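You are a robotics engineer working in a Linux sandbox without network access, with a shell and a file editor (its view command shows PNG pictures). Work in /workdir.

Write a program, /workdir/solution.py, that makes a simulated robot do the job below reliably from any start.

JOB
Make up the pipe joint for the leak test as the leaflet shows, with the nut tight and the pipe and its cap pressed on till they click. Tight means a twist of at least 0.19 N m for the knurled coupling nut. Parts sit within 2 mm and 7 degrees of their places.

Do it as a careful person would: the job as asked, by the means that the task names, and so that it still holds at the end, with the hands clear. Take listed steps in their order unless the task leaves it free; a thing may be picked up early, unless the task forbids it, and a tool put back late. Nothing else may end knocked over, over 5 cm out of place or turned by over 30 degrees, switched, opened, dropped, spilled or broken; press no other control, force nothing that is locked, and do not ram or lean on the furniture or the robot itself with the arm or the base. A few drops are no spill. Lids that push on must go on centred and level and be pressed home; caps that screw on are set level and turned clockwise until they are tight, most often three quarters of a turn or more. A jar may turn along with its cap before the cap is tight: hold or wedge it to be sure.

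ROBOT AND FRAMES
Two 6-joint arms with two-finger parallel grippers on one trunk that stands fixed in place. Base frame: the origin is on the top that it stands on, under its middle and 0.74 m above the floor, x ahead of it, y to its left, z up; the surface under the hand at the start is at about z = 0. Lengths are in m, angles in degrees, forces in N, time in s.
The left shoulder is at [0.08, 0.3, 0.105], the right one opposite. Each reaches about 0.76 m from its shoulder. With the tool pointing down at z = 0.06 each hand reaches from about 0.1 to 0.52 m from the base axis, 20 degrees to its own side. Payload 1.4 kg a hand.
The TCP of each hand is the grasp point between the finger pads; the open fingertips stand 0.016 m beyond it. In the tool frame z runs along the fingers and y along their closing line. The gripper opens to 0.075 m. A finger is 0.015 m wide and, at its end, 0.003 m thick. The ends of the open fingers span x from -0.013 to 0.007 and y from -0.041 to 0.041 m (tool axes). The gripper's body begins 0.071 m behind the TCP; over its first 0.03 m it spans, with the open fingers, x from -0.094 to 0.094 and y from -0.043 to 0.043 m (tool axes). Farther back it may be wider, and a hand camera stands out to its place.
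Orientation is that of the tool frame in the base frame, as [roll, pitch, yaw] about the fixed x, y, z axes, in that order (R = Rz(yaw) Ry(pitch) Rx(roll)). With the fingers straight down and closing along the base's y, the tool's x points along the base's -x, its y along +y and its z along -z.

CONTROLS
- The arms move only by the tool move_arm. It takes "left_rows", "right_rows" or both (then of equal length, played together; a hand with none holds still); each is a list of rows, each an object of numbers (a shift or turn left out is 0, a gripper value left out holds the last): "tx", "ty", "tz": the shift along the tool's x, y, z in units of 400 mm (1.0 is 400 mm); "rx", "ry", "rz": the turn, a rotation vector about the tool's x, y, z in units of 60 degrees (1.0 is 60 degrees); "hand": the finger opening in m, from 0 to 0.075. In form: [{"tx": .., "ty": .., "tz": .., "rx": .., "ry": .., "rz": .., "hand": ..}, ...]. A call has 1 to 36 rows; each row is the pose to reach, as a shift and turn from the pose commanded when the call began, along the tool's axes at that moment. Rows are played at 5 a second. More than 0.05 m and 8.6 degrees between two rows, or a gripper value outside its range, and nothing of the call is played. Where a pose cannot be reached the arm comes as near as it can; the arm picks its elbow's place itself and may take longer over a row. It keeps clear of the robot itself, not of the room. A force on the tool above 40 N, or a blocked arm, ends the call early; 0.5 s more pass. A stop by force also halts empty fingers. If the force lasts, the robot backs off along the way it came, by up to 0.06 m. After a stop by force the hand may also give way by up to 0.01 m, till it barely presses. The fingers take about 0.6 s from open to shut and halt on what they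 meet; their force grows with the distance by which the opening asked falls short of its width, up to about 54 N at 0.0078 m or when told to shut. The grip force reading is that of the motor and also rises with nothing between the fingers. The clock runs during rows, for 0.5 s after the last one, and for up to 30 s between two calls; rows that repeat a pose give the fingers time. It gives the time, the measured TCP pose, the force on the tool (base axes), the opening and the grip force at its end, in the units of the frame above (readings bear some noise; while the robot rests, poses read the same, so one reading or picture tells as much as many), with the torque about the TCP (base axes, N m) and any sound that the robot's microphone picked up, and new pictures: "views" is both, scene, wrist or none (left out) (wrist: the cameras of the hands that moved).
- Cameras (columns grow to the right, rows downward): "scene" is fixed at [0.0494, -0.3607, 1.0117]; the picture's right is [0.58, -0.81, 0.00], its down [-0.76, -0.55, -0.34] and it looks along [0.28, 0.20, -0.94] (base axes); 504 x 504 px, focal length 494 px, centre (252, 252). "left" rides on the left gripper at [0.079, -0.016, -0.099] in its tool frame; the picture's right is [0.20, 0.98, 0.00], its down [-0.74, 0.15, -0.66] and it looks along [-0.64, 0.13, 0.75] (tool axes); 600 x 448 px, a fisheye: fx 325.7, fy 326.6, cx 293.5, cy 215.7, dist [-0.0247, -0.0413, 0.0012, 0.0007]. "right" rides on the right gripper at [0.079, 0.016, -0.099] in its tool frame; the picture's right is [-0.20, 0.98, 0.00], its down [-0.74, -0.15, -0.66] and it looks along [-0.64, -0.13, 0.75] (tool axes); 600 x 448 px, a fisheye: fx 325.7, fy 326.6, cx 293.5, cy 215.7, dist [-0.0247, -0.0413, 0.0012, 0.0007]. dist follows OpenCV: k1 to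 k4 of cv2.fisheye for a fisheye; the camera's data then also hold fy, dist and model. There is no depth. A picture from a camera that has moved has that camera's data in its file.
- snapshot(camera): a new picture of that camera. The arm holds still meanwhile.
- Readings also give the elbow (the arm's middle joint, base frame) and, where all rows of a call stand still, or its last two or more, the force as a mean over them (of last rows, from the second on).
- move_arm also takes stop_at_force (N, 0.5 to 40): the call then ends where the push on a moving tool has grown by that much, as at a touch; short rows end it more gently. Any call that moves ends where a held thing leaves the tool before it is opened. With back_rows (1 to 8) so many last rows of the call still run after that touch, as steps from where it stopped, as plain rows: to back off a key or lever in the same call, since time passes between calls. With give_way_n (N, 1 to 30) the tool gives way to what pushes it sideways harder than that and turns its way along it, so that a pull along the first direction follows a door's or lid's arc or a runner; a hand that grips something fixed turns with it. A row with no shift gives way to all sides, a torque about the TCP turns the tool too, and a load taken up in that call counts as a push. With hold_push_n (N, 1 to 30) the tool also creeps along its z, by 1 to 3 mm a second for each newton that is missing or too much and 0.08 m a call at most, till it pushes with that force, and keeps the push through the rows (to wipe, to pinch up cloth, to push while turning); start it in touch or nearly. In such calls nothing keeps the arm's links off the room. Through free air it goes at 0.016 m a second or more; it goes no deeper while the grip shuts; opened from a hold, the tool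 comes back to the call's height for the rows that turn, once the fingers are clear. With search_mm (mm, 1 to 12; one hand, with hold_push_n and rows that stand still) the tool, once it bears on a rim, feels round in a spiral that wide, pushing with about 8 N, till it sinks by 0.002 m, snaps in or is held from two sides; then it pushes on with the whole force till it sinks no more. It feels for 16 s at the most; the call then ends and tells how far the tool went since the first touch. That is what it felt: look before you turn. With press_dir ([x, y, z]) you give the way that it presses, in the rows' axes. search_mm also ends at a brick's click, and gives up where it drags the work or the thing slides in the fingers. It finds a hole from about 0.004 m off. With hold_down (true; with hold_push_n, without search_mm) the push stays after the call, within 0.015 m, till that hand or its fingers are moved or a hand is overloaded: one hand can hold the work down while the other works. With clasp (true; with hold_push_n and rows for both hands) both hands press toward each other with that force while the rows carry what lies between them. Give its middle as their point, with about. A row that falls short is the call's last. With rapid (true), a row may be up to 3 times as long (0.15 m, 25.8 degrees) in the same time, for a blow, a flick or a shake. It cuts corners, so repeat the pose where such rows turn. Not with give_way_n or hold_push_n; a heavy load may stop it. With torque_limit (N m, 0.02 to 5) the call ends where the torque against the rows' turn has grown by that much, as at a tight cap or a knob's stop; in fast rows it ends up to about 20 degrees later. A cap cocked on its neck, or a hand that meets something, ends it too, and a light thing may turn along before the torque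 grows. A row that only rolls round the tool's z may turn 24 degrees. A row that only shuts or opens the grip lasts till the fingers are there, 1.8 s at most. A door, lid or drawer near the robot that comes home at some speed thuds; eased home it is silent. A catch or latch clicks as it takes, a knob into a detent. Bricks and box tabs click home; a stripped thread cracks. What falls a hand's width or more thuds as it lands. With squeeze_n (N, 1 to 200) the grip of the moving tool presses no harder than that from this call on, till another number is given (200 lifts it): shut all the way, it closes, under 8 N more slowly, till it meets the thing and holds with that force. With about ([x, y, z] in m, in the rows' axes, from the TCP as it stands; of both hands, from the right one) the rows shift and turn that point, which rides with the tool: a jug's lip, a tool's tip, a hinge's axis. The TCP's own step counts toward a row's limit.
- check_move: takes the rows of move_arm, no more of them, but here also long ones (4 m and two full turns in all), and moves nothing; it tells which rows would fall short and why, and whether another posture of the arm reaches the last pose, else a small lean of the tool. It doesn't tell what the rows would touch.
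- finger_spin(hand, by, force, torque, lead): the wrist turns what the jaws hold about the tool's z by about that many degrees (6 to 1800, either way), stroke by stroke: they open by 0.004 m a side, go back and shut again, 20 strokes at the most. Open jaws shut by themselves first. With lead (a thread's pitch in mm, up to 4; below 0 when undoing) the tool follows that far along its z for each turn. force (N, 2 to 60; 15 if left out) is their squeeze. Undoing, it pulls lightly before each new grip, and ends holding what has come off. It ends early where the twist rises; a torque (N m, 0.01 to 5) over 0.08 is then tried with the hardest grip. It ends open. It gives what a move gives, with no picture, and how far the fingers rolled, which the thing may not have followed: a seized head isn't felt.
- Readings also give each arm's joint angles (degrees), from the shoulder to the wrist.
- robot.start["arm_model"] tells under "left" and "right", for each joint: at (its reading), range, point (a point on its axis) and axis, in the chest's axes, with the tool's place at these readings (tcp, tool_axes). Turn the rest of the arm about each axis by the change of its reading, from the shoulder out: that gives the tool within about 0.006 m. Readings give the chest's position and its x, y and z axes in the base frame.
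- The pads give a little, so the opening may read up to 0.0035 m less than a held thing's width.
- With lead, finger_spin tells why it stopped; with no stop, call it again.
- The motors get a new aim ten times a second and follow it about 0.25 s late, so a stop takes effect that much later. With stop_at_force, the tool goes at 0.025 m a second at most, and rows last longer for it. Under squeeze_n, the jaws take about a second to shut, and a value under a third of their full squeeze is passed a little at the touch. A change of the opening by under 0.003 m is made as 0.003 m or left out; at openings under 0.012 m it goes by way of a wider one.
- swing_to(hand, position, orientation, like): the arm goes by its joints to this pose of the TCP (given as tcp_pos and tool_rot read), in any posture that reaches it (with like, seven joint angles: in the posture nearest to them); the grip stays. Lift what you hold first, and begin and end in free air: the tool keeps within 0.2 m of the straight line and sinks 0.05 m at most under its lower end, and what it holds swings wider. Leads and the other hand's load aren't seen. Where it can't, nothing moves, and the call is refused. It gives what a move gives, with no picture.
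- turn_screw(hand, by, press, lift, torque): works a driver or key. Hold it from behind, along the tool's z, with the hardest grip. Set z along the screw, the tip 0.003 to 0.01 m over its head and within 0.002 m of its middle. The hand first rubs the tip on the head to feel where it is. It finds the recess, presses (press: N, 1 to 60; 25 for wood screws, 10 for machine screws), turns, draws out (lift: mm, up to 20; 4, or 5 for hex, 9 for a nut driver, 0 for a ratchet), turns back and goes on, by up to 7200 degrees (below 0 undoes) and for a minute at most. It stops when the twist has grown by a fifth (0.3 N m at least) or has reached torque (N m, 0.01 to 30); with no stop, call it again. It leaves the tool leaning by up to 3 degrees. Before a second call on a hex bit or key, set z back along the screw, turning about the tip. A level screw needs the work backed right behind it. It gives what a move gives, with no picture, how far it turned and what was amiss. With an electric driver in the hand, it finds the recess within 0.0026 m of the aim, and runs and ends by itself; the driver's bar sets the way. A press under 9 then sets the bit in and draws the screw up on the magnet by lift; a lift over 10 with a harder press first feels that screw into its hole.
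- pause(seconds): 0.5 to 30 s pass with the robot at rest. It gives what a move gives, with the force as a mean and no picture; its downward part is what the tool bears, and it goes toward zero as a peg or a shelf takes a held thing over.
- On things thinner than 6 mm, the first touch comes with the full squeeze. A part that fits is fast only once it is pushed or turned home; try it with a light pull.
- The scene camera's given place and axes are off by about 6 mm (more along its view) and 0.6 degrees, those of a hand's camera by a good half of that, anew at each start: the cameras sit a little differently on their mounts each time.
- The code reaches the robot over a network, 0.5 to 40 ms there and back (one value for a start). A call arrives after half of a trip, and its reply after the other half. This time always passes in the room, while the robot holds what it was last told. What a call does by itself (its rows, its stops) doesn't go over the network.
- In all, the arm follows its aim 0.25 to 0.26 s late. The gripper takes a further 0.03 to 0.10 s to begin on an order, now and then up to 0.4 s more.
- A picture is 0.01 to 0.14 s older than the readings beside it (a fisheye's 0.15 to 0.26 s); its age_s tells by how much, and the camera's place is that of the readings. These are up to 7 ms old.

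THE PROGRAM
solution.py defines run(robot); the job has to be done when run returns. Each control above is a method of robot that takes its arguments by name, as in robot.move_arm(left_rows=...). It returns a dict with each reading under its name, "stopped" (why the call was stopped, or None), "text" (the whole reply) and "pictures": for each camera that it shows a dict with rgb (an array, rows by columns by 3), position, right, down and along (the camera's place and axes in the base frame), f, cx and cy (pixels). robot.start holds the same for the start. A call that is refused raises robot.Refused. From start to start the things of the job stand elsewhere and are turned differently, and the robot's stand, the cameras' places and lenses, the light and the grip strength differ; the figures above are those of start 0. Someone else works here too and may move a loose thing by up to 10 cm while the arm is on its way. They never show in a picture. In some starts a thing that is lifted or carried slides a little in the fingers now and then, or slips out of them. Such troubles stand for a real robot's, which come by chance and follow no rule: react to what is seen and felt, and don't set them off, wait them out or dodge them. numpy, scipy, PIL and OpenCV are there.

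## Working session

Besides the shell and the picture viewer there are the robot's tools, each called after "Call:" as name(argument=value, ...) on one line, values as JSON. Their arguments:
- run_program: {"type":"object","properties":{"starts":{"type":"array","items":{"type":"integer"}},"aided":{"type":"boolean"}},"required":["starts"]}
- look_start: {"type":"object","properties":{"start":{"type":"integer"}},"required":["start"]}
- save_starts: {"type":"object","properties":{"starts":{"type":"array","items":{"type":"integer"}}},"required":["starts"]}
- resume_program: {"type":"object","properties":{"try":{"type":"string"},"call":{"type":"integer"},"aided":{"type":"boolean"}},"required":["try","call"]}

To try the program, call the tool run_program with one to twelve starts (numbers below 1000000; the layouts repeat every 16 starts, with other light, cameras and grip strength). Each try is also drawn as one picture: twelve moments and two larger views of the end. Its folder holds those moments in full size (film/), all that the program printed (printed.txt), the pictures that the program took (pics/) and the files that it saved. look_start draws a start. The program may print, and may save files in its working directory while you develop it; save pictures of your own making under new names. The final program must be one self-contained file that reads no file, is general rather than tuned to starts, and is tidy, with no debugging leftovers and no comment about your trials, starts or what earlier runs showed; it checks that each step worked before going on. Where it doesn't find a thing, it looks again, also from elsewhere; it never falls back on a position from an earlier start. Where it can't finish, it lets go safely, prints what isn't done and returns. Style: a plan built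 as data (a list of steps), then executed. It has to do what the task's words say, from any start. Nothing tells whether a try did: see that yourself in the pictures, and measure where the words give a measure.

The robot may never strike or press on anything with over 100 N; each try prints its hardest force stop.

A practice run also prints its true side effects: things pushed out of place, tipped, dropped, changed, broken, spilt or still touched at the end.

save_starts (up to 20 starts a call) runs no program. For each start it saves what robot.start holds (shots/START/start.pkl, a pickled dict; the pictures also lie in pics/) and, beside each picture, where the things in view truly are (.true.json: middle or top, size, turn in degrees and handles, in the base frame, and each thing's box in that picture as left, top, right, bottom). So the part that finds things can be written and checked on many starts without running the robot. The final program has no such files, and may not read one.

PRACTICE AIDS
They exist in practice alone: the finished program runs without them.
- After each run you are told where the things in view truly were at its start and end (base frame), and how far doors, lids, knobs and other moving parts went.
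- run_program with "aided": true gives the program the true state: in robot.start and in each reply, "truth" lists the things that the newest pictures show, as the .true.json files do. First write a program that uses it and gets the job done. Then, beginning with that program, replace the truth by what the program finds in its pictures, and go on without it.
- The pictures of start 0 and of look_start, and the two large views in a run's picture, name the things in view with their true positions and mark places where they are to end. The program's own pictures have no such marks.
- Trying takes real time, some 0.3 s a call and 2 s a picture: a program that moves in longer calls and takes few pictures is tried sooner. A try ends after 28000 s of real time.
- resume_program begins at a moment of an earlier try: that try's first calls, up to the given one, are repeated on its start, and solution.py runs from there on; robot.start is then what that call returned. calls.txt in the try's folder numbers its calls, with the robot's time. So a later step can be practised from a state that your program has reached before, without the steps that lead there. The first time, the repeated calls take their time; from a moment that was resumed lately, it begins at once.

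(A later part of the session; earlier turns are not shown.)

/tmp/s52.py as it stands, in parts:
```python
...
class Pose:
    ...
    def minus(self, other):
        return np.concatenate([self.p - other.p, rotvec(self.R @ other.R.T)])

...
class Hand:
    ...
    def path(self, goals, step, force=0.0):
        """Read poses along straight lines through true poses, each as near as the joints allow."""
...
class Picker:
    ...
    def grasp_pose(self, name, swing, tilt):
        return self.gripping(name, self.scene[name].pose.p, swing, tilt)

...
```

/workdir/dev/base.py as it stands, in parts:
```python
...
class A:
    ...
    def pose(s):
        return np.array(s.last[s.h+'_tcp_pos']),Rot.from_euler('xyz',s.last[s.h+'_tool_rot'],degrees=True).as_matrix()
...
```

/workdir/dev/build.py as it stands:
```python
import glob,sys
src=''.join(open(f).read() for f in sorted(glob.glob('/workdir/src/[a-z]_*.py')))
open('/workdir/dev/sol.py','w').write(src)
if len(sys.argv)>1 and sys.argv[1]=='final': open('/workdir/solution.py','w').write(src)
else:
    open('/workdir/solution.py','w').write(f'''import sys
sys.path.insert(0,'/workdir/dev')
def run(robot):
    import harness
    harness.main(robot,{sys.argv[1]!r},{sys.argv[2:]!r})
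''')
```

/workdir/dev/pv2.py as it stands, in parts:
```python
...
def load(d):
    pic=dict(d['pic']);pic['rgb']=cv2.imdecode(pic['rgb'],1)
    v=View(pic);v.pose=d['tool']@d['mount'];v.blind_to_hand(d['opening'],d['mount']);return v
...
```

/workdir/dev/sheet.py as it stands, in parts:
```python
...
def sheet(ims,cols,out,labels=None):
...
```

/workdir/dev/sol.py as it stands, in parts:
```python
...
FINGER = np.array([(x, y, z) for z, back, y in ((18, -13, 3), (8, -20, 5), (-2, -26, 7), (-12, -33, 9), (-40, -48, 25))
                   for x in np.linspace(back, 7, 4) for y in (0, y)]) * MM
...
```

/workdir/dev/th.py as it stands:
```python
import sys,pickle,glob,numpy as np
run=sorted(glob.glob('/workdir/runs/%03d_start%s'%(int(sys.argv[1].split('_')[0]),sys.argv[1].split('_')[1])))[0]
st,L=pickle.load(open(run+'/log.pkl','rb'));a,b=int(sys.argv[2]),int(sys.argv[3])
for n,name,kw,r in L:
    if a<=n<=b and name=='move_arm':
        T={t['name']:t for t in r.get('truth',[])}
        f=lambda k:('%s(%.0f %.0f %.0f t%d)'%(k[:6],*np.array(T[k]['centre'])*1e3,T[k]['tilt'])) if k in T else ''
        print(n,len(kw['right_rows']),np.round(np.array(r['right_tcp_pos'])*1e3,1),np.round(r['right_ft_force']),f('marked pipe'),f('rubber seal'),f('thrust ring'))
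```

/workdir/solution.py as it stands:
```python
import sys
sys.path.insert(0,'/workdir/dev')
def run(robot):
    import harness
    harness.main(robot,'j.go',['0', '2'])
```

```bash
cd /workdir; cut -c1-200 runs/055_start72/calls.txt | sed -n 85,150p | tr '\n' ';'; ls runs/055_start72/pics | grep png | tr '\n' ' '
```

```text
85 112.7 s snapshot;86 116.2 s move_arm;87 117.2 s pause;88 117.3 s snapshot;89 119.8 s move_arm;90 120.8 s pause;91 120.9 s snapshot;92 123.4 s move_arm;93 124.4 s pause;94 125.5 s pause;95 125.5 s snapshot;96 128.0 s move_arm;97 129.1 s pause;98 129.1 s snapshot;99 131.6 s move_arm;100 132.7 s pause;101 132.7 s snapshot;102 134.2 s move_arm;103 135.7 s move_arm;104 137.3 s move_arm;105 139.7 s move_arm;106 140.7 s pause;107 140.7 s snapshot;108 144.0 s move_arm;109 145.1 s pause;110 146.1 s pause;111 146.1 s snapshot;112 148.7 s move_arm;113 149.8 s pause;114 149.8 s snapshot;115 152.7 s move_arm;116 153.8 s pause;117 153.8 s snapshot;118 157.1 s move_arm;119 158.2 s pause;120 158.2 s snapshot;121 160.9 s move_arm;122 162.0 s pause;123 162.0 s snapshot;124 164.7 s move_arm;125 165.8 s pause;126 165.8 s snapshot;127 168.6 s move_arm;128 169.6 s pause;129 169.6 s snapshot;130 172.3 s move_arm;131 173.4 s pause;132 173.4 s snapshot;133 174.9 s move_arm;134 176.7 s move_arm;135 178.2 s move_arm;136 180.6 s move_arm;137 181.7 s pause;138 181.7 s snapshot;139 185.1 s move_arm;140 186.1 s pause;141 186.1 s snapshot;142 188.5 s move_arm;143 189.6 s pause;144 189.6 s snapshot;145 192.6 s move_arm;146 193.6 s pause;147 193.7 s snapshot;148 197.0 s move_arm;149 198.0 s pause;150 198.1 s snapshot;000_left.png 000_right.png 000_scene.png 002_right.png 007_right.png 010_right.png 014_right.png 017_right.png 021_right.png 024_right.png 028_right.png 031_right.png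 036_right.png 041_right.png 045_right.png 048_right.png 052_right.png 055_right.png 059_right.png 063_right.png 066_right.png 070_right.png 073_right.png 077_right.png 088_right.png 091_right.png 095_right.png 098_right.png 102_right.png 105_right.png 109_right.png 113_right.png 117_right.png 120_right.png 127_right.png 132_right.png 135_right.png 139_right.png 142_right.png 146_right.png 149_right.png 153_right.png 156_right.png 163_right.png 166_right.png 169_right.png 173_right.png 176_right.png 179_right.png 183_right.png 186_right.png 189_right.png 196_right.png 199_right.png 203_right.png 206_right.png 209_right.png 213_right.png 216_right.png 220_right.png 224_right.png 230_right.png 234_right.png 237_right.png 240_right.png 243_right.png 247_right.png 250_right.png 253_right.png 256_right.png 263_right.png 266_right.png 269_right.png 273_right.png 276_right.png 279_right.png 282_right.png 286_right.png 289_right.png 297_right.png 301_right.png 304_right.png 307_right.png 310_right.png 313_right.png 317_right.png 320_right.png 323_right.png 327_right.png 331_right.png 335_right.png 338_right.png 341_right.png 344_right.png 347_right.png 351_right.png 354_right.png 357_right.png 360_right.png 363_right.png 366_right.png 370_right.png 373_right.png 376_right.png 379_right.png 382_right.png 385_right.png 389_right.png 392_right.png 395_right.png 398_right.png 401_right.png 404_right.png 408_right.png 411_right.png 414_right.png 417_right.png 420_right.png 424_right.png 428_right.png 431_right.png 434_right.png 437_right.png 440_right.png 443_right.png 446_right.png 450_right.png 453_right.png 456_right.png 459_right.png 462_right.png 465_right.png 468_right.png 472_right.png 475_right.png 478_right.png 481_right.png 484_right.png 487_right.png 490_right.png 493_right.png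 497_right.png 500_right.png 503_right.png 506_right.png 509_right.png 512_right.png 516_right.png 519_right.png 523_right.png 526_right.png 529_right.png 532_right.png 535_right.png 538_right.png 541_right.png 544_right.png 548_right.png 551_right.png 554_right.png 557_right.png 560_right.png 563_right.png 566_right.png 569_right.png 572_right.png 576_right.png 579_right.png 582_right.png 585_right.png 588_right.png 592_right.png 595_right.png 598_right.png 601_right.png 605_right.png 
```

```bash
cd /workdir/dev; cat sheet.py; cat > pc.py <<'E'
import sys,glob,cv2
from sheet import sheet
d=sorted(glob.glob('/workdir/runs/%03d_start%s'%(int(sys.argv[1].split('_')[0]),sys.argv[1].split('_')[1])))[0]
a,b=int(sys.argv[2]),int(sys.argv[3])
fs=[f for f in sorted(glob.glob(d+'/pics/*_right.png')) if a<=int(f.split('/')[-1].split('_')[0])<=b]
full=len(sys.argv)>4
ims=[cv2.imread(f)[...,::-1] for f in fs]
ims=[cv2.resize(i,None,fx=.55,fy=.55,interpolation=cv2.INTER_AREA) if full else i[90:330,170:430] for i in ims]
sheet(ims,5,'/workdir/pics/o.png',[f.split('/')[-1] for f in fs])
E
python pc.py 55_72 113 200
```

```text
import sys,pickle,cv2,numpy as np
def sheet(ims,cols,out,labels=None):
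    h,w=ims[0].shape[:2]
    rows=(len(ims)+cols-1)//cols
    W=np.zeros((rows*h,cols*w,3),np.uint8)
    for i,im in enumerate(ims):
        im=np.ascontiguousarray(im).copy()
        if labels: cv2.putText(im,str(labels[i]),(5,15),0,0.5,(255,255,0),1)
        W[i//cols*h:i//cols*h+im.shape[0],i%cols*w:i%cols*w+im.shape[1]]=im
    cv2.imwrite(out,W[...,::-1])
```

View /workdir/pics/o.png

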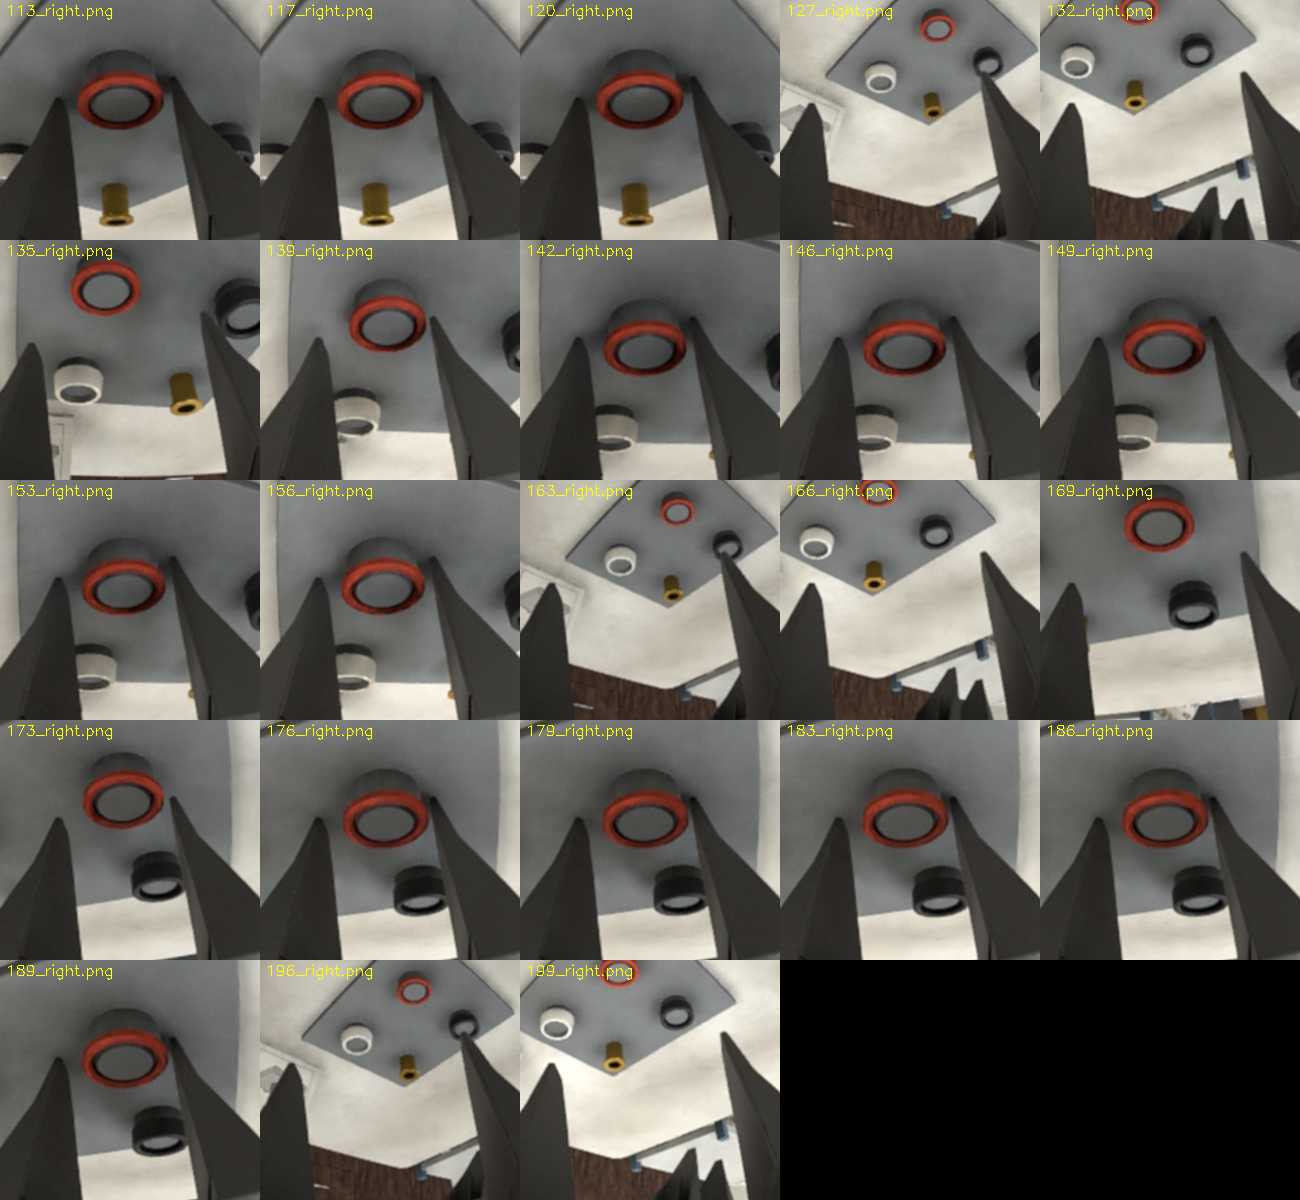

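```bash
cd /workdir/dev; python pc.py 55_72 200 300;  python build.py j.go 0 2
```

```text
(no output)
```

View /workdir/pics/o.png

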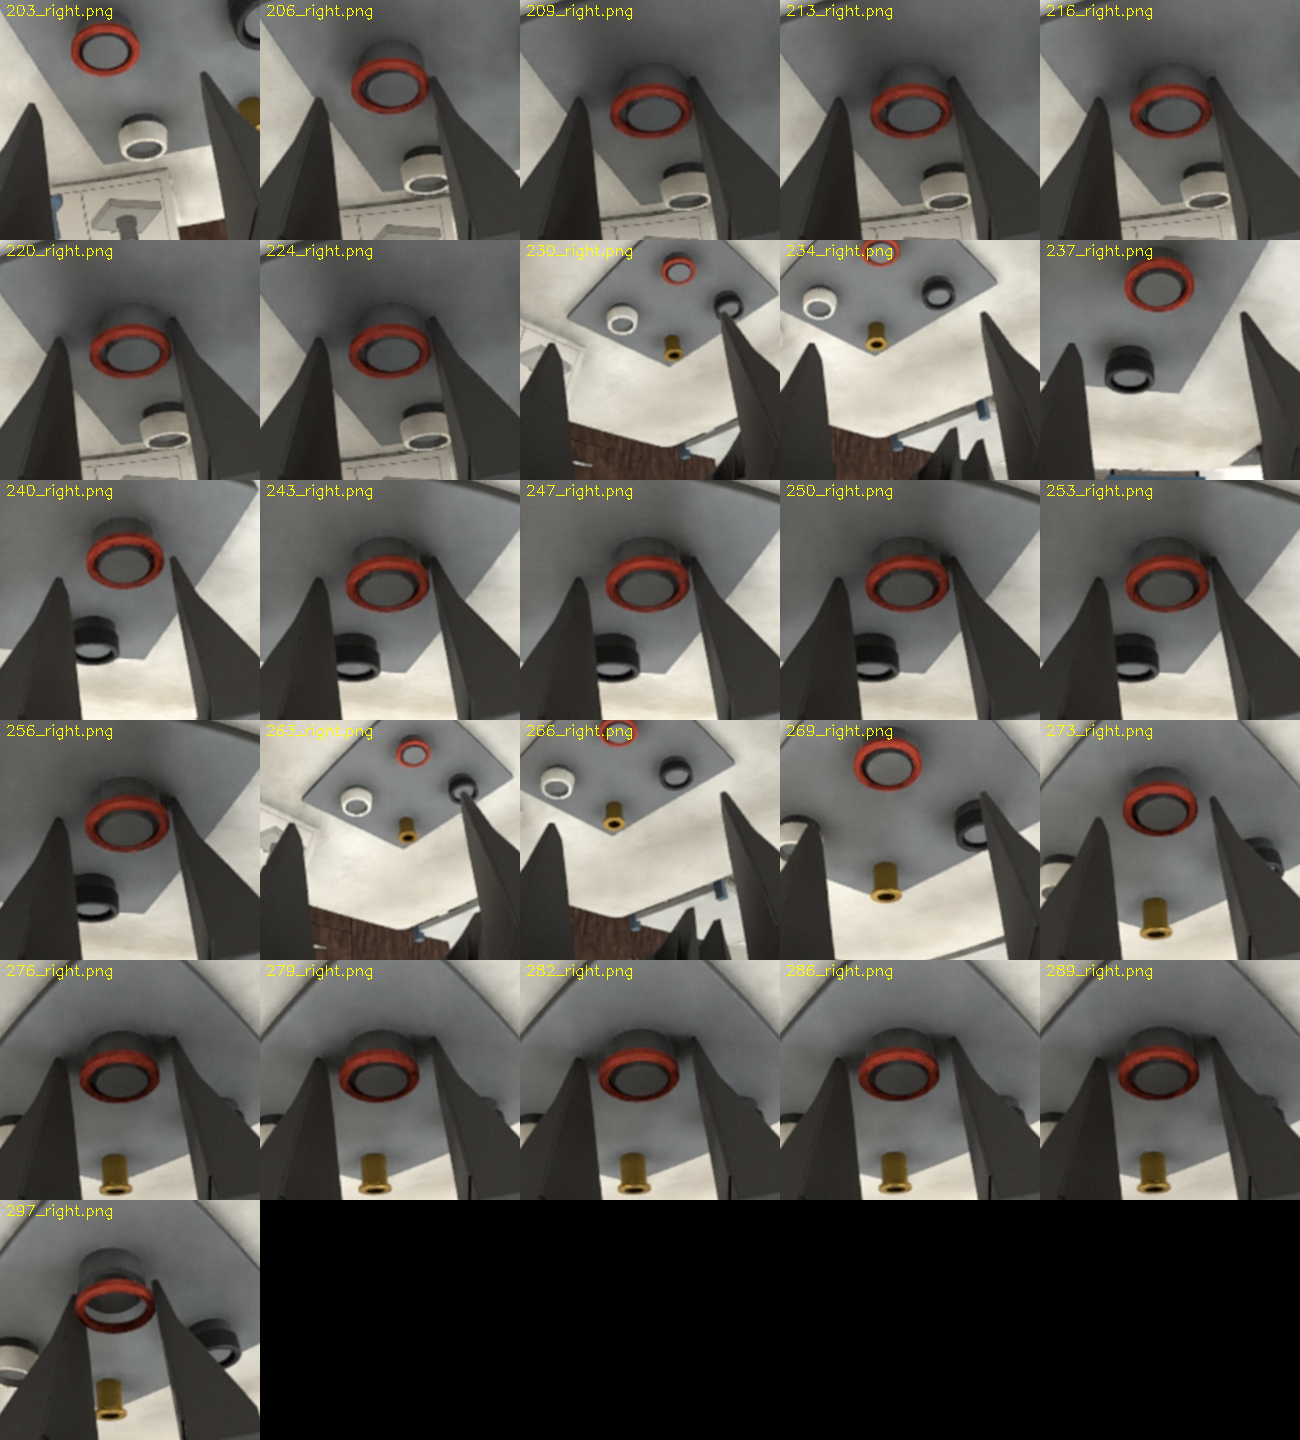

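Call:
run_program(starts=[72], aided=true)

```text
start 72: the program ran to its end; ended at 690 s after 500 calls; force stops 0; side effects: none; picture: runs/057_start72/film.png
truly, at the start (base frame, m): fitting stand middle [0.33, -0.2, 0.043], turned -90.0 degrees; rubber seal middle [0.3, 0.04, 0.023], turned -90.0 degrees; thrust ring middle [0.3, 0.12, 0.022], turned -90.0 degrees; grip ring middle [0.39, 0.04, 0.023], turned -90.0 degrees; pipe liner middle [0.39, 0.12, 0.022], turned -90.0 degrees; marked pipe middle [0.361, -0.534, 0.068], turned -101.0 degrees; knurled coupling nut middle [0.286, -0.444, 0.029], turned -100.0 degrees; push-on cap middle [0.289, -0.514, 0.031], turned -42.0 degrees; coupling board middle [0.319, -0.485, 0.014], turned -101.0 degrees; ring board middle [0.345, 0.08, 0.012], turned -90.0 degrees
truly, at the end (base frame, m): fitting stand middle [0.33, -0.2, 0.043], turned -90.0 degrees; rubber seal middle [0.32, -0.2, 0.162], turned -113.0 degrees; thrust ring middle [0.3, 0.125, 0.022], turned -91.0 degrees; grip ring middle [0.388, 0.044, 0.023], turned -91.0 degrees; pipe liner middle [0.389, 0.124, 0.022], turned -91.0 degrees; marked pipe middle [0.317, -0.2, 0.1], turned -42.0 degrees; knurled coupling nut middle [0.286, -0.444, 0.029], turned -101.0 degrees; push-on cap middle [0.289, -0.514, 0.031], turned -42.0 degrees; ring board middle [0.344, 0.085, 0.012], turned -91.0 degrees; pipe joint leaflet middle [0.569, -0.164, 0.133], turned -91.0 degrees; coupling board middle [0.318, -0.486, 0.014], turned -101.0 degrees
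Trouble with the step 'lay the seal on the pipe': the seal could not be picked up.
Trouble with the step 'lay the seal on the pipe': the seal could not be picked up.
```

```bash
cd /workdir/dev; python l2.py 57_72 66 150 | cut -c1-170;  python th.py 57_72 76 105
```

```text
#66 6 z192.9 F-0,0,-1 o36.7/0 @68 | sta.66/115
  > measure pipe 0.04 0.056 -> 0.0401809984714899
    stand pipeT(317 -200 z40 t0 y-42)
== checkpoint 1 call 68
===== 2 lay the seal on the pipe lag [-0.13  0.23 -0.23  0.03  0.07 -0.03]
  > search seal -> False
#69 9 z195.0 F-1,-2,-1 o36.7/0 @71 | sta.61/35 pip1.00/36
  > find ring board -> True
  > find seal -> True
  > find grip ring -> True
  > find liner -> True
  > find thrust ring -> False
#72 6 z176.0 F-1,-2,0 o36.7/0 @74 | sea1.00/85 gri1.00/65 lin1.00/30
  > find thrust ring -> True
  > survey seal -> True
  > choose_grip seal -> (0, 15)
#75 8 z66.0 F-0,-0,1 o36.7/0 @77 | sea.82/117 gri.92/81 lin.86/43 thr.63/46
#78 11 h48.0 z44.9 F0,1,0 o47.6/0 @80 | sea.82/133 gri1.00/39 lin.87/59 thr1.00/15
#81 14 z27.0 F-3,-4,1 o47.6/0 @83 | sea.78/132 gri1.00/18 lin.91/64
#84 9 z27.4 F-1,-2,1 o47.6/0 @86 | sea.80/135 gri1.00/18 lin.90/63
#87 9 z27.4 F-2,-2,0 o47.6/0 @89 | sea.79/133 gri1.00/18 lin.90/63
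#90 9 z27.3 F-0,1,4 o47.6/0 @92 | sea.80/135 gri1.00/18 lin.91/64
#93 9 z27.2 F0,0,4 o47.6/0 @95 | sea.76/129 gri1.00/18 lin.91/64
  > straddle seal 0 15 -> False
#96 4 h48.0 z27.1 F0,1,3 o47.6/0
#97 5 z53.0 F0,1,0 o47.6/0
#98 4 h75.0 z53.5 F-0,0,-0 o74.8/0
  > search seal -> False
#99 9 z191.7 F-0,0,0 o74.8/0 @101 | sta.62/36 pip.93/26
  > find ring board -> True
  > find seal -> True
  > find grip ring -> True
  > find liner -> True
  > find thrust ring -> True
#102 5 z173.9 F-1,-2,-2 o74.8/0 @104 | sea1.00/87 gri1.00/65 lin1.00/42 thr.46/44
  > survey seal -> True
  > choose_grip seal -> (-30, 15)
#105 9 z65.3 F-1,-1,-0 o74.8/0 @107 | sta.60/6 sea.80/113 gri1.00/91 lin.94/63 thr.64/67
#108 11 h48.0 z39.7 F-0,-0,-0 o47.6/0 @110 | sea.84/137 gri.81/45 thr.67/114
#111 13 z26.7 F-0,0,3 o47.6/0 @113 | sea.80/136 gri.90/43 thr.66/93
#114 9 z26.7 F-1,-1,4 o47.6/0 @116 | sea.82/140 gri.87/44 thr.68/97
#117 10 z26.6 F-1,-2,4 o47.6/0 @119 | sea.82/140 gri.91/44 thr.65/92
#120 10 z26.6 F1,1,5 o47.6/1 @122 | sea.80/138 gri.85/42 thr.65/94
#123 10 z26.7 F0,0,5 o47.6/0 @125 | sea.77/133 gri.91/45 thr.66/94
  > straddle seal -30 15 -> False
#126 4 h48.0 z26.7 F0,0,5 o47.6/1
#127 6 z52.4 F-0,0,-1 o47.6/0
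#128 4 h75.0 z53.0 F0,1,-1 o74.8/0
  > search seal -> False
#129 9 z192.0 F-0,-1,-1 o74.8/0 @131 | sta.61/35 pip.97/29
  > find ring board -> True
  > find seal -> True
  > find grip ring -> True
  > find liner -> True
  > find thrust ring -> True
#132 5 z175.0 F0,-1,0 o74.8/0 @134 | sea1.00/85 gri1.00/65 lin1.00/42 thr.50/47
  > survey seal -> True
  > choose_grip seal -> (30, 15)
#135 8 z63.4 F-1,-1,-0 o74.8/0 @137 | sea.79/119 gri1.00/111 thr.59/81
#138 11 h48.0 z38.9 F-1,-2,0 o47.6/0 @140 | sea.79/133 gri1.00/122 thr.60/77
#141 13 z27.1 F0,-1,4 o47.6/0 @143 | sea.79/137 gri.92/118 thr.63/75
#144 10 z27.2 F1,1,5 o47.6/0 @146 | sea.80/138 gri.92/118 thr.65/78
#147 10 z27.2 F0,-1,4 o47.6/0 @149 | sea.79/138 gri.92/118 thr.63/78
#150 10 z27.2 F1,0,4 o47.6/0
78 11 [308.   44.4  44.9] [0. 1. 0.] marked(317 -200 100 t0) rubber(300 40 23 t0) thrust(300 120 22 t0)
81 14 [305.8  45.7  27. ] [-3. -4.  1.] marked(317 -200 100 t0) rubber(300 40 23 t0) thrust(300 120 22 t0)
84 9 [306.5  45.6  27.4] [-1. -2.  1.] marked(317 -200 100 t0) rubber(300 40 23 t0) thrust(300 120 22 t0)
87 9 [306.6  45.7  27.4] [-2. -2.  0.] marked(317 -200 100 t0) rubber(300 40 23 t0) thrust(300 120 22 t0)
90 9 [306.6  45.7  27.3] [-0.  1.  4.] marked(317 -200 100 t0) rubber(300 40 23 t0) thrust(300 120 22 t0)
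93 9 [307.1  45.5  27.2] [0. 0. 4.] marked(317 -200 100 t0) rubber(300 40 23 t0) thrust(300 120 22 t0)
96 4 [307.1  45.5  27.1] [0. 1. 3.] marked(317 -200 100 t0) rubber(300 40 23 t0) thrust(300 120 22 t0)
97 5 [305.6  44.8  53. ] [0. 1. 0.] marked(317 -200 100 t0) rubber(300 40 23 t0) thrust(300 120 22 t0)
98 4 [306.7  44.5  53.5] [-0.  0. -0.] marked(317 -200 100 t0) rubber(300 40 23 t0) thrust(300 120 22 t0)
99 9 [262.1 -52.7 191.7] [-0.  0.  0.] marked(317 -200 100 t0) rubber(300 40 23 t0) thrust(300 120 22 t0)
102 5 [252.1   0.8 173.9] [-1. -2. -2.] marked(317 -200 100 t0) rubber(300 40 23 t0) thrust(300 120 22 t0)
105 9 [303.3  44.   65.3] [-1. -1. -0.] marked(317 -200 100 t0) rubber(300 40 23 t0) thrust(300 120 22 t0)
```

```bash
cd /workdir/dev; cat hy.py; python l2.py 57_72 440 500 | cut -c1-170
```

```text
"""Offline: replay RUN_START with the code it ran (solNN.py must equal sol.py) up to the look at call N and save the state: hy.py RUN_START N..."""
import sys,os,glob,pickle
import harness as H, j
from harness import *
run=sorted(glob.glob('/workdir/runs/%03d_start%s'%(int(sys.argv[1].split('_')[0]),sys.argv[1].split('_')[1])))[0]
os.chdir(run);H.LOG=open('/dev/null','w');marks=[int(a) for a in sys.argv[2:]]
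rp=Replay(os.path.basename(run));H.REC=Rec(rp)
cps=[(pickle.load(open(f,'rb'))[1],f) for f in glob.glob('cp_[0-9].pkl')]
cps=[c for c in cps if c[0]<min(marks)]
if cps:
    job=restore(os.path.basename(run)+'/'+max(cps)[1]);rp.i=H.REC.n
else: job=Job(H.REC)
look=Scene.look
def look2(sc,*a,**k):
    look(sc,*a,**k)
    if H.REC.n in marks:
        checkpoint(job,'n%d'%H.REC.n);print('saved',H.REC.n,job.held,job.done)
        if H.REC.n==max(marks): sys.exit()
Scene.look=look2
execute(job,PLAN)
#440 5 z53.2 F0,-0,0 o48.2/0
#441 4 h75.0 z53.2 F1,1,-0 o75.0/0
TROUBLE the seal could not be picked up
#442 4 h75.0 z53.3 F0,1,-1 o75.0/0
===== 2 lay the seal on the pipe lag [-0.36 -0.85  6.    0.19 -0.24  0.01]
  > search seal -> False
#443 10 z193.8 F0,0,-1 o75.0/0 @445 | sta.66/38 pip.97/34
  > find ring board -> True
  > find seal -> True
  > find grip ring -> True
  > find liner -> True
  > find thrust ring -> False
#446 5 z177.9 F-1,-2,-2 o75.0/0 @448 | sta.80/10 sea1.00/85 gri.98/65 lin1.00/41
  > find thrust ring -> True
  > survey seal -> True
  > choose_grip seal -> (0, 15)
#449 8 z67.8 F-1,-0,-1 o75.0/0 @451 | sea.75/103 gri1.00/29 lin.92/58 thr.32/25
#452 11 h48.0 z41.6 F1,0,-0 o47.9/0 @454 | sea.80/130 gri1.00/39 lin.88/60
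#455 13 z27.1 F1,1,4 o47.9/0 @457 | sea.77/128 gri1.00/18 lin.93/63
#458 10 z27.0 F-1,-3,3 o47.9/0 @460 | sea.79/131 gri1.00/20 lin.93/62
#461 10 z27.1 F1,0,4 o47.9/0 @463 | sea.79/130 gri1.00/20 lin.93/62
#464 10 z27.1 F-0,-2,1 o47.9/0 @466 | sea.81/135 gri1.00/20 lin.91/62
  > straddle seal 0 15 -> True
#467 4 h31.0 z27.1 F-0,-2,2 o32.2/7
#468 2 h37.5 z27.2 F-1,-1,2 o37.2/0
#469 3 h32.6 z27.2 F-0,-1,2 o32.5/2
#470 12 z37.8 F-0,-0,0 o32.5/1 @472 | sea.66/115 seal loc [ 2.9 -.6 6.6] tilt 2.8 foot [ 65.3 236.5 3.3] T(298 44 z27 t1 y-78)
  > lift seal -> True
  > pick seal -> None
#473 17 z179.5 F1,1,-0 o32.5/1 @475 | pip.86/107 sea.69/119 seal loc [ 2.8 -.3 6.6] tilt .5 foot [ 1.0 .5 174.1] T(322 -199 z170 t2 y-113)
#476 13 z162.5 F1,0,2 o32.5/1 @478 | pip.84/97 sea.69/119 seal loc [ 2.8 -.3 6.6] tilt 1.2 foot [ -1.3 -1.5 157.0] T(321 -202 z156 t9 y-113)
#479 11 z161.6 F2,0,0 o32.5/1 @481 | pip.84/99 sea.69/119 seal loc [ 2.8 -.3 6.6] tilt 1.3 foot [ -1.0 -1.9 156.1] T(321 -201 z156 t9 y-113)
#482 10 z162.1 F1,-1,-0 o32.5/1 @484 | pip.82/98 sea.69/119 seal loc [ 2.8 -.3 6.6] tilt .9 foot [ -.8 -1.6 156.4] T(321 -202 z156 t9 y-114)
#485 10 z162.7 F2,1,0 o32.5/1 @487 | pip.84/99 sea.69/119 seal loc [ 2.8 -.3 6.6] tilt .9 foot [ -.4 -1.8 156.9] T(321 -201 z156 t9 y-113)
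#488 10 z163.5 F3,0,2 o32.5/1 @490 | pip.83/97 sea.69/119 seal loc [ 2.8 -.3 6.6] tilt .8 foot [ -.3 -1.6 157.4] T(321 -201 z156 t9 y-113)
#491 9 z165.7 F-0,0,-2 o32.5/1 @493 | pip.87/101 sea.69/119 seal loc [ 2.8 -.3 6.6] tilt .3 foot [ -.0 .2 159.6] T(320 -200 z156 t9 y-113)
#494 11 z165.3 F0,-0,0 o32.5/0 @496 | pip.88/102 sea.69/119 seal loc [ 2.8 -.3 6.6] tilt .4 foot [ .0 .3 159.3] T(320 -200 z156 t9 y-113)
#497 4 h46.0 z165.0 F-1,0,-1 o46.5/0
#498 5 z195.2 F1,0,1 o46.5/0 @500 | sta.74/110 pip.84/101 gri1.00/52 lin.89/33 thr.62/41
  > seal_on_rim [ 2.62 -0.82] 0.78 T(320 -200 z156 t9 y-113)
    pipeT(317 -200 z40 t0 y-42) sealT(320 -200 z156 t9 y-113)
== checkpoint 2 call 500
```

```bash
cd /workdir/dev; python hy.py 57_72 80 83 86 92 95 113; cat > /tmp/a.py <<'E'
import sys;sys.path.insert(0,'/workdir/dev')
from harness import *
for n,sw in ((80,0),(83,0),(86,0),(92,0),(95,0),(113,-30)):
    job,_,T=pickle.load(open(f'/workdir/runs/057_start72/cp_n{n}.pkl','rb'))
    g=job.grasp_pose('seal',sw,15);t=job.hand.tool
    print(n,'miss',g.minus(t)*U,'tool',t.p*1e3,'tip low',t(FINGER)[:,2].min()*1e3,'seal',job.scene['seal'].pose.p*1e3,'board',job.scene['ring board'].pose.p*1e3,'lag',job.hand.lag*U)
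E
python /tmp/a.py
```

```text
saved 80 None ['stand', 'pipe']
saved 83 None ['stand', 'pipe']
saved 86 None ['stand', 'pipe']
saved 92 None ['stand', 'pipe']
saved 95 None ['stand', 'pipe']
saved 113 None ['stand', 'pipe']
80 miss [ -1.18   0.71 -22.46   0.04   0.2   -0.03] tool [302.96  37.22  49.71] tip low 30.500956883923944 seal [302.47  38.88  19.91] board [347.61  77.89  -0.02] lag [-0.02  0.26 -0.19  0.03 -0.02  0.05]
83 miss [ 0.29 -0.25 -4.8  -0.12  0.34  0.04] tool [301.25  38.13  32.21] tip low 12.992727064026619 seal [302.23  38.84  20.06] board [347.42  78.01  -0.01] lag [-0.34  0.43  0.81  0.07 -0.17  0.05]
86 miss [-0.04 -0.38 -4.84 -0.16  0.17  0.01] tool [301.51  38.26  32.26] tip low 13.046845357368626 seal [302.16  38.83  20.07] board [347.35  78.03  -0.01] lag [-0.28  0.53  1.81  0.15 -0.24  0.05]
92 miss [-0.22 -0.5  -4.59 -0.23  0.19 -0.07] tool [301.57  38.33  32.08] tip low 12.871773760952014 seal [302.03  38.79  20.14] board [347.27  78.07  -0.  ] lag [-0.08  0.9   3.81  0.31 -0.39 -0.  ]
95 miss [ 0.05 -0.62 -5.02 -0.17  0.34 -0.07] tool [301.33  38.43  32.51] tip low 13.293469131154257 seal [302.07  38.78  20.15] board [347.32  78.07  -0.01] lag [ 0.23  1.02  4.81  0.38 -0.5  -0.03]
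113 miss [ 0.58  0.69 -5.   -0.1   0.17 -0.11] tool [301.55  36.29  32.44] tip low 13.239273438171537 seal [303.21  37.47  20.1 ] board [348.38  76.58   0.16] lag [ 0.15  0.03  4.81  0.23 -0.4  -0.02]
```

```bash
cd /workdir/dev; cat > /tmp/a.py <<'E'
import sys,glob;sys.path.insert(0,'/workdir/dev')
from harness import *
for f in sorted(glob.glob('/workdir/runs/05[167]_start*/cp_[01].pkl')):
    job,_,T=pickle.load(open(f,'rb'))
    b=job.hand.belief;ft=job.scene.fingertips
    print(f[14:],'mount err',b.errors[24:]*U,'tips %.2f/%d'%(ft.match,ft.support),'n',sum(ft in s.sightings for s in b.shots),len(b.shots))
E
python /tmp/a.py; python l2.py 57_72 0 66 | cut -c1-170
```

```text
051_start59/cp_0.pkl mount err [ 4.91 -0.96  3.83 -0.26  0.02 -0.37] tips 1.00/50 n 5 5
051_start59/cp_1.pkl mount err [ 4.8  -1.04  3.73 -0.26  0.08 -0.42] tips 1.00/50 n 8 20
051_start60/cp_0.pkl mount err [-2.33  2.33 -2.67 -0.42 -0.04 -0.3 ] tips 0.98/49 n 5 5
051_start60/cp_1.pkl mount err [-2.77  2.43 -2.96 -0.39  0.18 -0.27] tips 1.00/50 n 8 24
051_start61/cp_0.pkl mount err [-0.29 -1.21 -3.16 -0.12 -0.18 -0.2 ] tips 1.00/50 n 5 5
051_start61/cp_1.pkl mount err [-0.69 -0.87 -3.34  0.    0.01 -0.13] tips 1.00/50 n 8 24
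051_start62/cp_0.pkl mount err [-1.49 -2.82  1.11 -0.13  0.07 -0.57] tips 1.00/50 n 5 5
051_start62/cp_1.pkl mount err [-1.72 -2.8   0.97 -0.11  0.19 -0.58] tips 1.00/50 n 8 21
051_start63/cp_0.pkl mount err [-6.37 -4.73  2.94 -0.18 -0.28 -0.14] tips 1.00/50 n 5 5
051_start63/cp_1.pkl mount err [-6.61 -4.58  2.8  -0.13 -0.16 -0.11] tips 1.00/50 n 8 20
051_start64/cp_0.pkl mount err [-4.5   0.95  0.48 -0.17 -0.05 -0.34] tips 1.00/50 n 5 5
051_start64/cp_1.pkl mount err [-4.77  1.06  0.3  -0.13  0.1  -0.34] tips 1.00/50 n 8 22
051_start65/cp_0.pkl mount err [ 1.85 -2.42 -3.01 -0.35 -0.03 -0.32] tips 1.00/50 n 5 5
051_start65/cp_1.pkl mount err [ 1.82 -2.55 -3.09 -0.38  0.   -0.36] tips 1.00/50 n 8 23
051_start66/cp_0.pkl mount err [ 1.49 -1.53  1.74 -0.36 -0.18 -0.34] tips 1.00/50 n 5 5
051_start66/cp_1.pkl mount err [ 1.42 -1.47  1.72 -0.34 -0.15 -0.33] tips 1.00/50 n 8 23
051_start67/cp_0.pkl mount err [-0.79 -3.37 -1.11  0.03 -0.12 -0.23] tips 1.00/50 n 5 5
051_start67/cp_1.pkl mount err [-1.13 -3.22 -1.33  0.08  0.05 -0.22] tips 1.00/50 n 9 23
051_start68/cp_0.pkl mount err [ 3.31  3.65  0.04 -0.39 -0.12 -0.71] tips 1.00/50 n 5 5
051_start68/cp_1.pkl mount err [ 3.3   3.62  0.06 -0.38 -0.12 -0.74] tips 0.97/48 n 8 20
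051_start69/cp_0.pkl mount err [ 2.57  0.6  -4.66 -0.45 -0.08 -0.58] tips 1.00/50 n 5 5
051_start69/cp_1.pkl mount err [ 2.26  0.81 -4.85 -0.38  0.07 -0.54] tips 1.00/50 n 8 21
051_start70/cp_0.pkl mount err [-3.86 -1.45  0.7  -0.03 -0.03 -0.55] tips 1.00/50 n 5 5
051_start70/cp_1.pkl mount err [-3.95 -1.58  0.62 -0.05  0.03 -0.59] tips 1.00/50 n 8 23
056_start71/cp_0.pkl mount err [ 3.3  -1.55 -0.56 -0.29 -0.02 -0.39] tips 1.00/50 n 5 5
056_start71/cp_1.pkl mount err [ 3.09 -1.69 -0.8  -0.32  0.11 -0.45] tips 1.00/50 n 8 21
056_start72/cp_0.pkl mount err [-1.9  -0.27  5.48 -0.66  0.06  0.35] tips 0.53/26 n 5 5
057_start72/cp_0.pkl mount err [-1.84 -0.36  5.55 -0.69  0.03  0.32] tips 0.53/26 n 5 5
057_start72/cp_1.pkl mount err [-1.05 -0.79  5.55 -0.84 -0.24  0.15] tips 0.50/25 n 8 20
===== 0 find the stand lag [0. 0. 0. 0. 0. 0.] @2 |
#3 3 h75.0 z178.8 F1,1,-1 o75.0/0
#4 13 z204.0 F-1,-2,-1 o75.0/0 @6 |
  > find stand -> True
#7 6 z154.1 F0,-0,2 o75.0/0 @9 | sta.77/165
#10 7 z141.2 F1,1,2 o75.0/0 @12 | sta.76/161
#13 10 z141.5 F-0,-1,-0 o75.0/0 @15 | sta.80/156
    stand
== checkpoint 0 call 15
===== 1 press the pipe into the socket till it clicks lag [0. 0. 0. 0. 0. 0.]
  > search pipe -> False
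#16 17 z191.9 F-2,0,-2 o75.0/0 @18 | sta.71/15
  > find coupling board -> True
  > find pipe -> True
  > find nut -> True
  > find cap -> True
#19 5 z192.3 F-1,0,-2 o75.0/0 @21 | pip.98/119 nut.94/101 cap.93/98
  > survey pipe -> True
  > choose_grip pipe -> (0, 15)
#22 8 z161.8 F-1,2,-1 o75.0/0 @24 | pip.95/156
#25 11 h39.0 z143.6 F-0,0,-0 o38.9/0 @27 | pip.89/158 cap1.00/15
#28 18 z106.0 F-0,1,-1 o38.9/0 @30 | pip.94/181 cap.70/43
#31 9 z105.9 F-1,0,-0 o38.9/0 @33 | pip.94/178 cap.68/41
  > straddle pipe 0 15 -> True
#34 4 h0.0 z106.0 F-1,0,-1 o23.8/54
#35 17 z131.6 F-1,2,-0 o23.8/54 @37 | pip.77/159 pipe loc [-.4 -2.8 3.5] tilt 2.1 foot [ -83.1 -327.5 34.2] T(359 -536 z34 t2 y-101)
  > lift pipe -> True
  > pick pipe -> None
#38 15 z196.6 F-1,0,-0 o23.8/54 @40 | sta.79/110 pip.78/160 pipe loc [-.4 -3.3 3.8] tilt .2 foot [ -.5 -.1 10.1] T(316 -200 z100 t1 y-42)
#41 13 z184.7 F-1,0,-1 o23.8/54 @43 | sta.80/116 pip.78/160 pipe loc [-.4 -3.3 3.8] tilt .2 foot [-.3 .1 88.1] T(317 -200 z88 t1 y-41)
#44 15 z175.4 F2,1,1 o23.8/54 @46 | sta.78/117 pip.78/160 pipe loc [-.4 -3.3 3.8] tilt .1 foot [-.1 -.1 78.9] T(317 -200 z79 t1 y-42)
  > thread -> None
#47 14 z159.6 F-0,0,1 o23.8/54 @49 | sta.74/120 pip.78/160 pipe loc [-.4 -3.3 3.8] tilt .1 foot [ .5 .0 62.9] T(317 -200 z63 t0 y-42)
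#50 14 z143.3 F-1,0,0 o23.8/54 @52 | sta.75/133 pip.78/160 pipe loc [-.4 -3.3 3.8] tilt .1 foot [ .3 .1 46.6 ] T(317 -200 z47 t0 y-42)
#53 10 z138.9 F-0,-0,-0 o23.8/54 @55 | sta.78/138 pip.78/160 pipe loc [-.4 -3.3 3.8] tilt .1 foot [ .4 .3 42.1] T(317 -200 z42 t0 y-42)
#56 9 z138.8 F0,-0,1 o23.8/54 @58 | sta.78/139 pip.78/160 pipe loc [-.4 -3.3 3.8] tilt .1 foot [ .8 .5 42.0] T(317 -200 z42 t0 y-42)
  > slide 0.042 0 4 -> 0.042021468159104736
#59 4 z137.9 F-0,-1,1 o23.8/54
#60 4 z137.6 F-1,-1,5 o23.8/54
#61 4 z137.0 F0,-1,9 o23.8/54
#62 5 z136.6 F0,0,13 o23.8/54
#63 5 z135.1 F2,1,19 o23.8/54 heard: snap
#64 9 z136.7 F2,2,2 o23.8/54
  > press -> None
#65 4 h37.0 z136.6 F-0,2,1 o36.7/0
#66 6 z192.9 F-0,0,-1 o36.7/0
```

```bash
cd /workdir; ls shots | tr '\n' ' '
```

```text
0 1 10 11 12 13 14 15 16 17 18 19 2 20 21 22 23 24 25 26 27 28 29 3 30 31 32 33 34 35 4 5 6 7 8 9 
```

Call:
save_starts(starts=[72,1000,1001,1002,1003,1004,1005,1006,1007,1008,1009,1010,1011,1012,1013,1014,1015,1016,1017,1018])

```text
shots/72: start.pkl, pics/000_scene.true.json, pics/000_right.true.json, pics/000_left.true.json
shots/1000: start.pkl, pics/000_scene.true.json, pics/000_right.true.json, pics/000_left.true.json
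shots/1001: start.pkl, pics/000_scene.true.json, pics/000_right.true.json, pics/000_left.true.json
shots/1002: start.pkl, pics/000_scene.true.json, pics/000_right.true.json, pics/000_left.true.json
shots/1003: start.pkl, pics/000_scene.true.json, pics/000_right.true.json, pics/000_left.true.json
shots/1004: start.pkl, pics/000_scene.true.json, pics/000_right.true.json, pics/000_left.true.json
shots/1005: start.pkl, pics/000_scene.true.json, pics/000_right.true.json, pics/000_left.true.json
shots/1006: start.pkl, pics/000_scene.true.json, pics/000_right.true.json, pics/000_left.true.json
shots/1007: start.pkl, pics/000_scene.true.json, pics/000_right.true.json, pics/000_left.true.json
shots/1008: start.pkl, pics/000_scene.true.json, pics/000_right.true.json, pics/000_left.true.json
shots/1009: start.pkl, pics/000_scene.true.json, pics/000_right.true.json, pics/000_left.true.json
shots/1010: start.pkl, pics/000_scene.true.json, pics/000_right.true.json, pics/000_left.true.json
shots/1011: start.pkl, pics/000_scene.true.json, pics/000_right.true.json, pics/000_left.true.json
shots/1012: start.pkl, pics/000_scene.true.json, pics/000_right.true.json, pics/000_left.true.json
shots/1013: start.pkl, pics/000_scene.true.json, pics/000_right.true.json, pics/000_left.true.json
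shots/1014: start.pkl, pics/000_scene.true.json, pics/000_right.true.json, pics/000_left.true.json
shots/1015: start.pkl, pics/000_scene.true.json, pics/000_right.true.json, pics/000_left.true.json
shots/1016: start.pkl, pics/000_scene.true.json, pics/000_right.true.json, pics/000_left.true.json
shots/1017: start.pkl, pics/000_scene.true.json, pics/000_right.true.json, pics/000_left.true.json
shots/1018: start.pkl, pics/000_scene.true.json, pics/000_right.true.json, pics/000_left.true.json
```

Call:
save_starts(starts=[1019,1020,1021,1022,1023,1024,1025,1026,1027,1028,1029,1030,1031,1032,1033,1034,1035,1036,1037,1038])

```text
shots/1019: start.pkl, pics/000_scene.true.json, pics/000_right.true.json, pics/000_left.true.json
shots/1020: start.pkl, pics/000_scene.true.json, pics/000_right.true.json, pics/000_left.true.json
shots/1021: start.pkl, pics/000_scene.true.json, pics/000_right.true.json, pics/000_left.true.json
shots/1022: start.pkl, pics/000_scene.true.json, pics/000_right.true.json, pics/000_left.true.json
shots/1023: start.pkl, pics/000_scene.true.json, pics/000_right.true.json, pics/000_left.true.json
shots/1024: start.pkl, pics/000_scene.true.json, pics/000_right.true.json, pics/000_left.true.json
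shots/1025: start.pkl, pics/000_scene.true.json, pics/000_right.true.json, pics/000_left.true.json
shots/1026: start.pkl, pics/000_scene.true.json, pics/000_right.true.json, pics/000_left.true.json
shots/1027: start.pkl, pics/000_scene.true.json, pics/000_right.true.json, pics/000_left.true.json
shots/1028: start.pkl, pics/000_scene.true.json, pics/000_right.true.json, pics/000_left.true.json
shots/1029: start.pkl, pics/000_scene.true.json, pics/000_right.true.json, pics/000_left.true.json
shots/1030: start.pkl, pics/000_scene.true.json, pics/000_right.true.json, pics/000_left.true.json
shots/1031: start.pkl, pics/000_scene.true.json, pics/000_right.true.json, pics/000_left.true.json
shots/1032: start.pkl, pics/000_scene.true.json, pics/000_right.true.json, pics/000_left.true.json
shots/1033: start.pkl, pics/000_scene.true.json, pics/000_right.true.json, pics/000_left.true.json
shots/1034: start.pkl, pics/000_scene.true.json, pics/000_right.true.json, pics/000_left.true.json
shots/1035: start.pkl, pics/000_scene.true.json, pics/000_right.true.json, pics/000_left.true.json
shots/1036: start.pkl, pics/000_scene.true.json, pics/000_right.true.json, pics/000_left.true.json
shots/1037: start.pkl, pics/000_scene.true.json, pics/000_right.true.json, pics/000_left.true.json
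shots/1038: start.pkl, pics/000_scene.true.json, pics/000_right.true.json, pics/000_left.true.json
```

Call:
save_starts(starts=[1039,1040,1041,1042,1043,1044,1045,1046,1047,1048,1049,1050,1051,1052,1053,1054,1055,1056,1057,1058])

```text
shots/1039: start.pkl, pics/000_scene.true.json, pics/000_right.true.json, pics/000_left.true.json
shots/1040: start.pkl, pics/000_scene.true.json, pics/000_right.true.json, pics/000_left.true.json
shots/1041: start.pkl, pics/000_scene.true.json, pics/000_right.true.json, pics/000_left.true.json
shots/1042: start.pkl, pics/000_scene.true.json, pics/000_right.true.json, pics/000_left.true.json
shots/1043: start.pkl, pics/000_scene.true.json, pics/000_right.true.json, pics/000_left.true.json
shots/1044: start.pkl, pics/000_scene.true.json, pics/000_right.true.json, pics/000_left.true.json
shots/1045: start.pkl, pics/000_scene.true.json, pics/000_right.true.json, pics/000_left.true.json
shots/1046: start.pkl, pics/000_scene.true.json, pics/000_right.true.json, pics/000_left.true.json
shots/1047: start.pkl, pics/000_scene.true.json, pics/000_right.true.json, pics/000_left.true.json
shots/1048: start.pkl, pics/000_scene.true.json, pics/000_right.true.json, pics/000_left.true.json
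shots/1049: start.pkl, pics/000_scene.true.json, pics/000_right.true.json, pics/000_left.true.json
shots/1050: start.pkl, pics/000_scene.true.json, pics/000_right.true.json, pics/000_left.true.json
shots/1051: start.pkl, pics/000_scene.true.json, pics/000_right.true.json, pics/000_left.true.json
shots/1052: start.pkl, pics/000_scene.true.json, pics/000_right.true.json, pics/000_left.true.json
shots/1053: start.pkl, pics/000_scene.true.json, pics/000_right.true.json, pics/000_left.true.json
shots/1054: start.pkl, pics/000_scene.true.json, pics/000_right.true.json, pics/000_left.true.json
shots/1055: start.pkl, pics/000_scene.true.json, pics/000_right.true.json, pics/000_left.true.json
shots/1056: start.pkl, pics/000_scene.true.json, pics/000_right.true.json, pics/000_left.true.json
shots/1057: start.pkl, pics/000_scene.true.json, pics/000_right.true.json, pics/000_left.true.json
shots/1058: start.pkl, pics/000_scene.true.json, pics/000_right.true.json, pics/000_left.true.json
```

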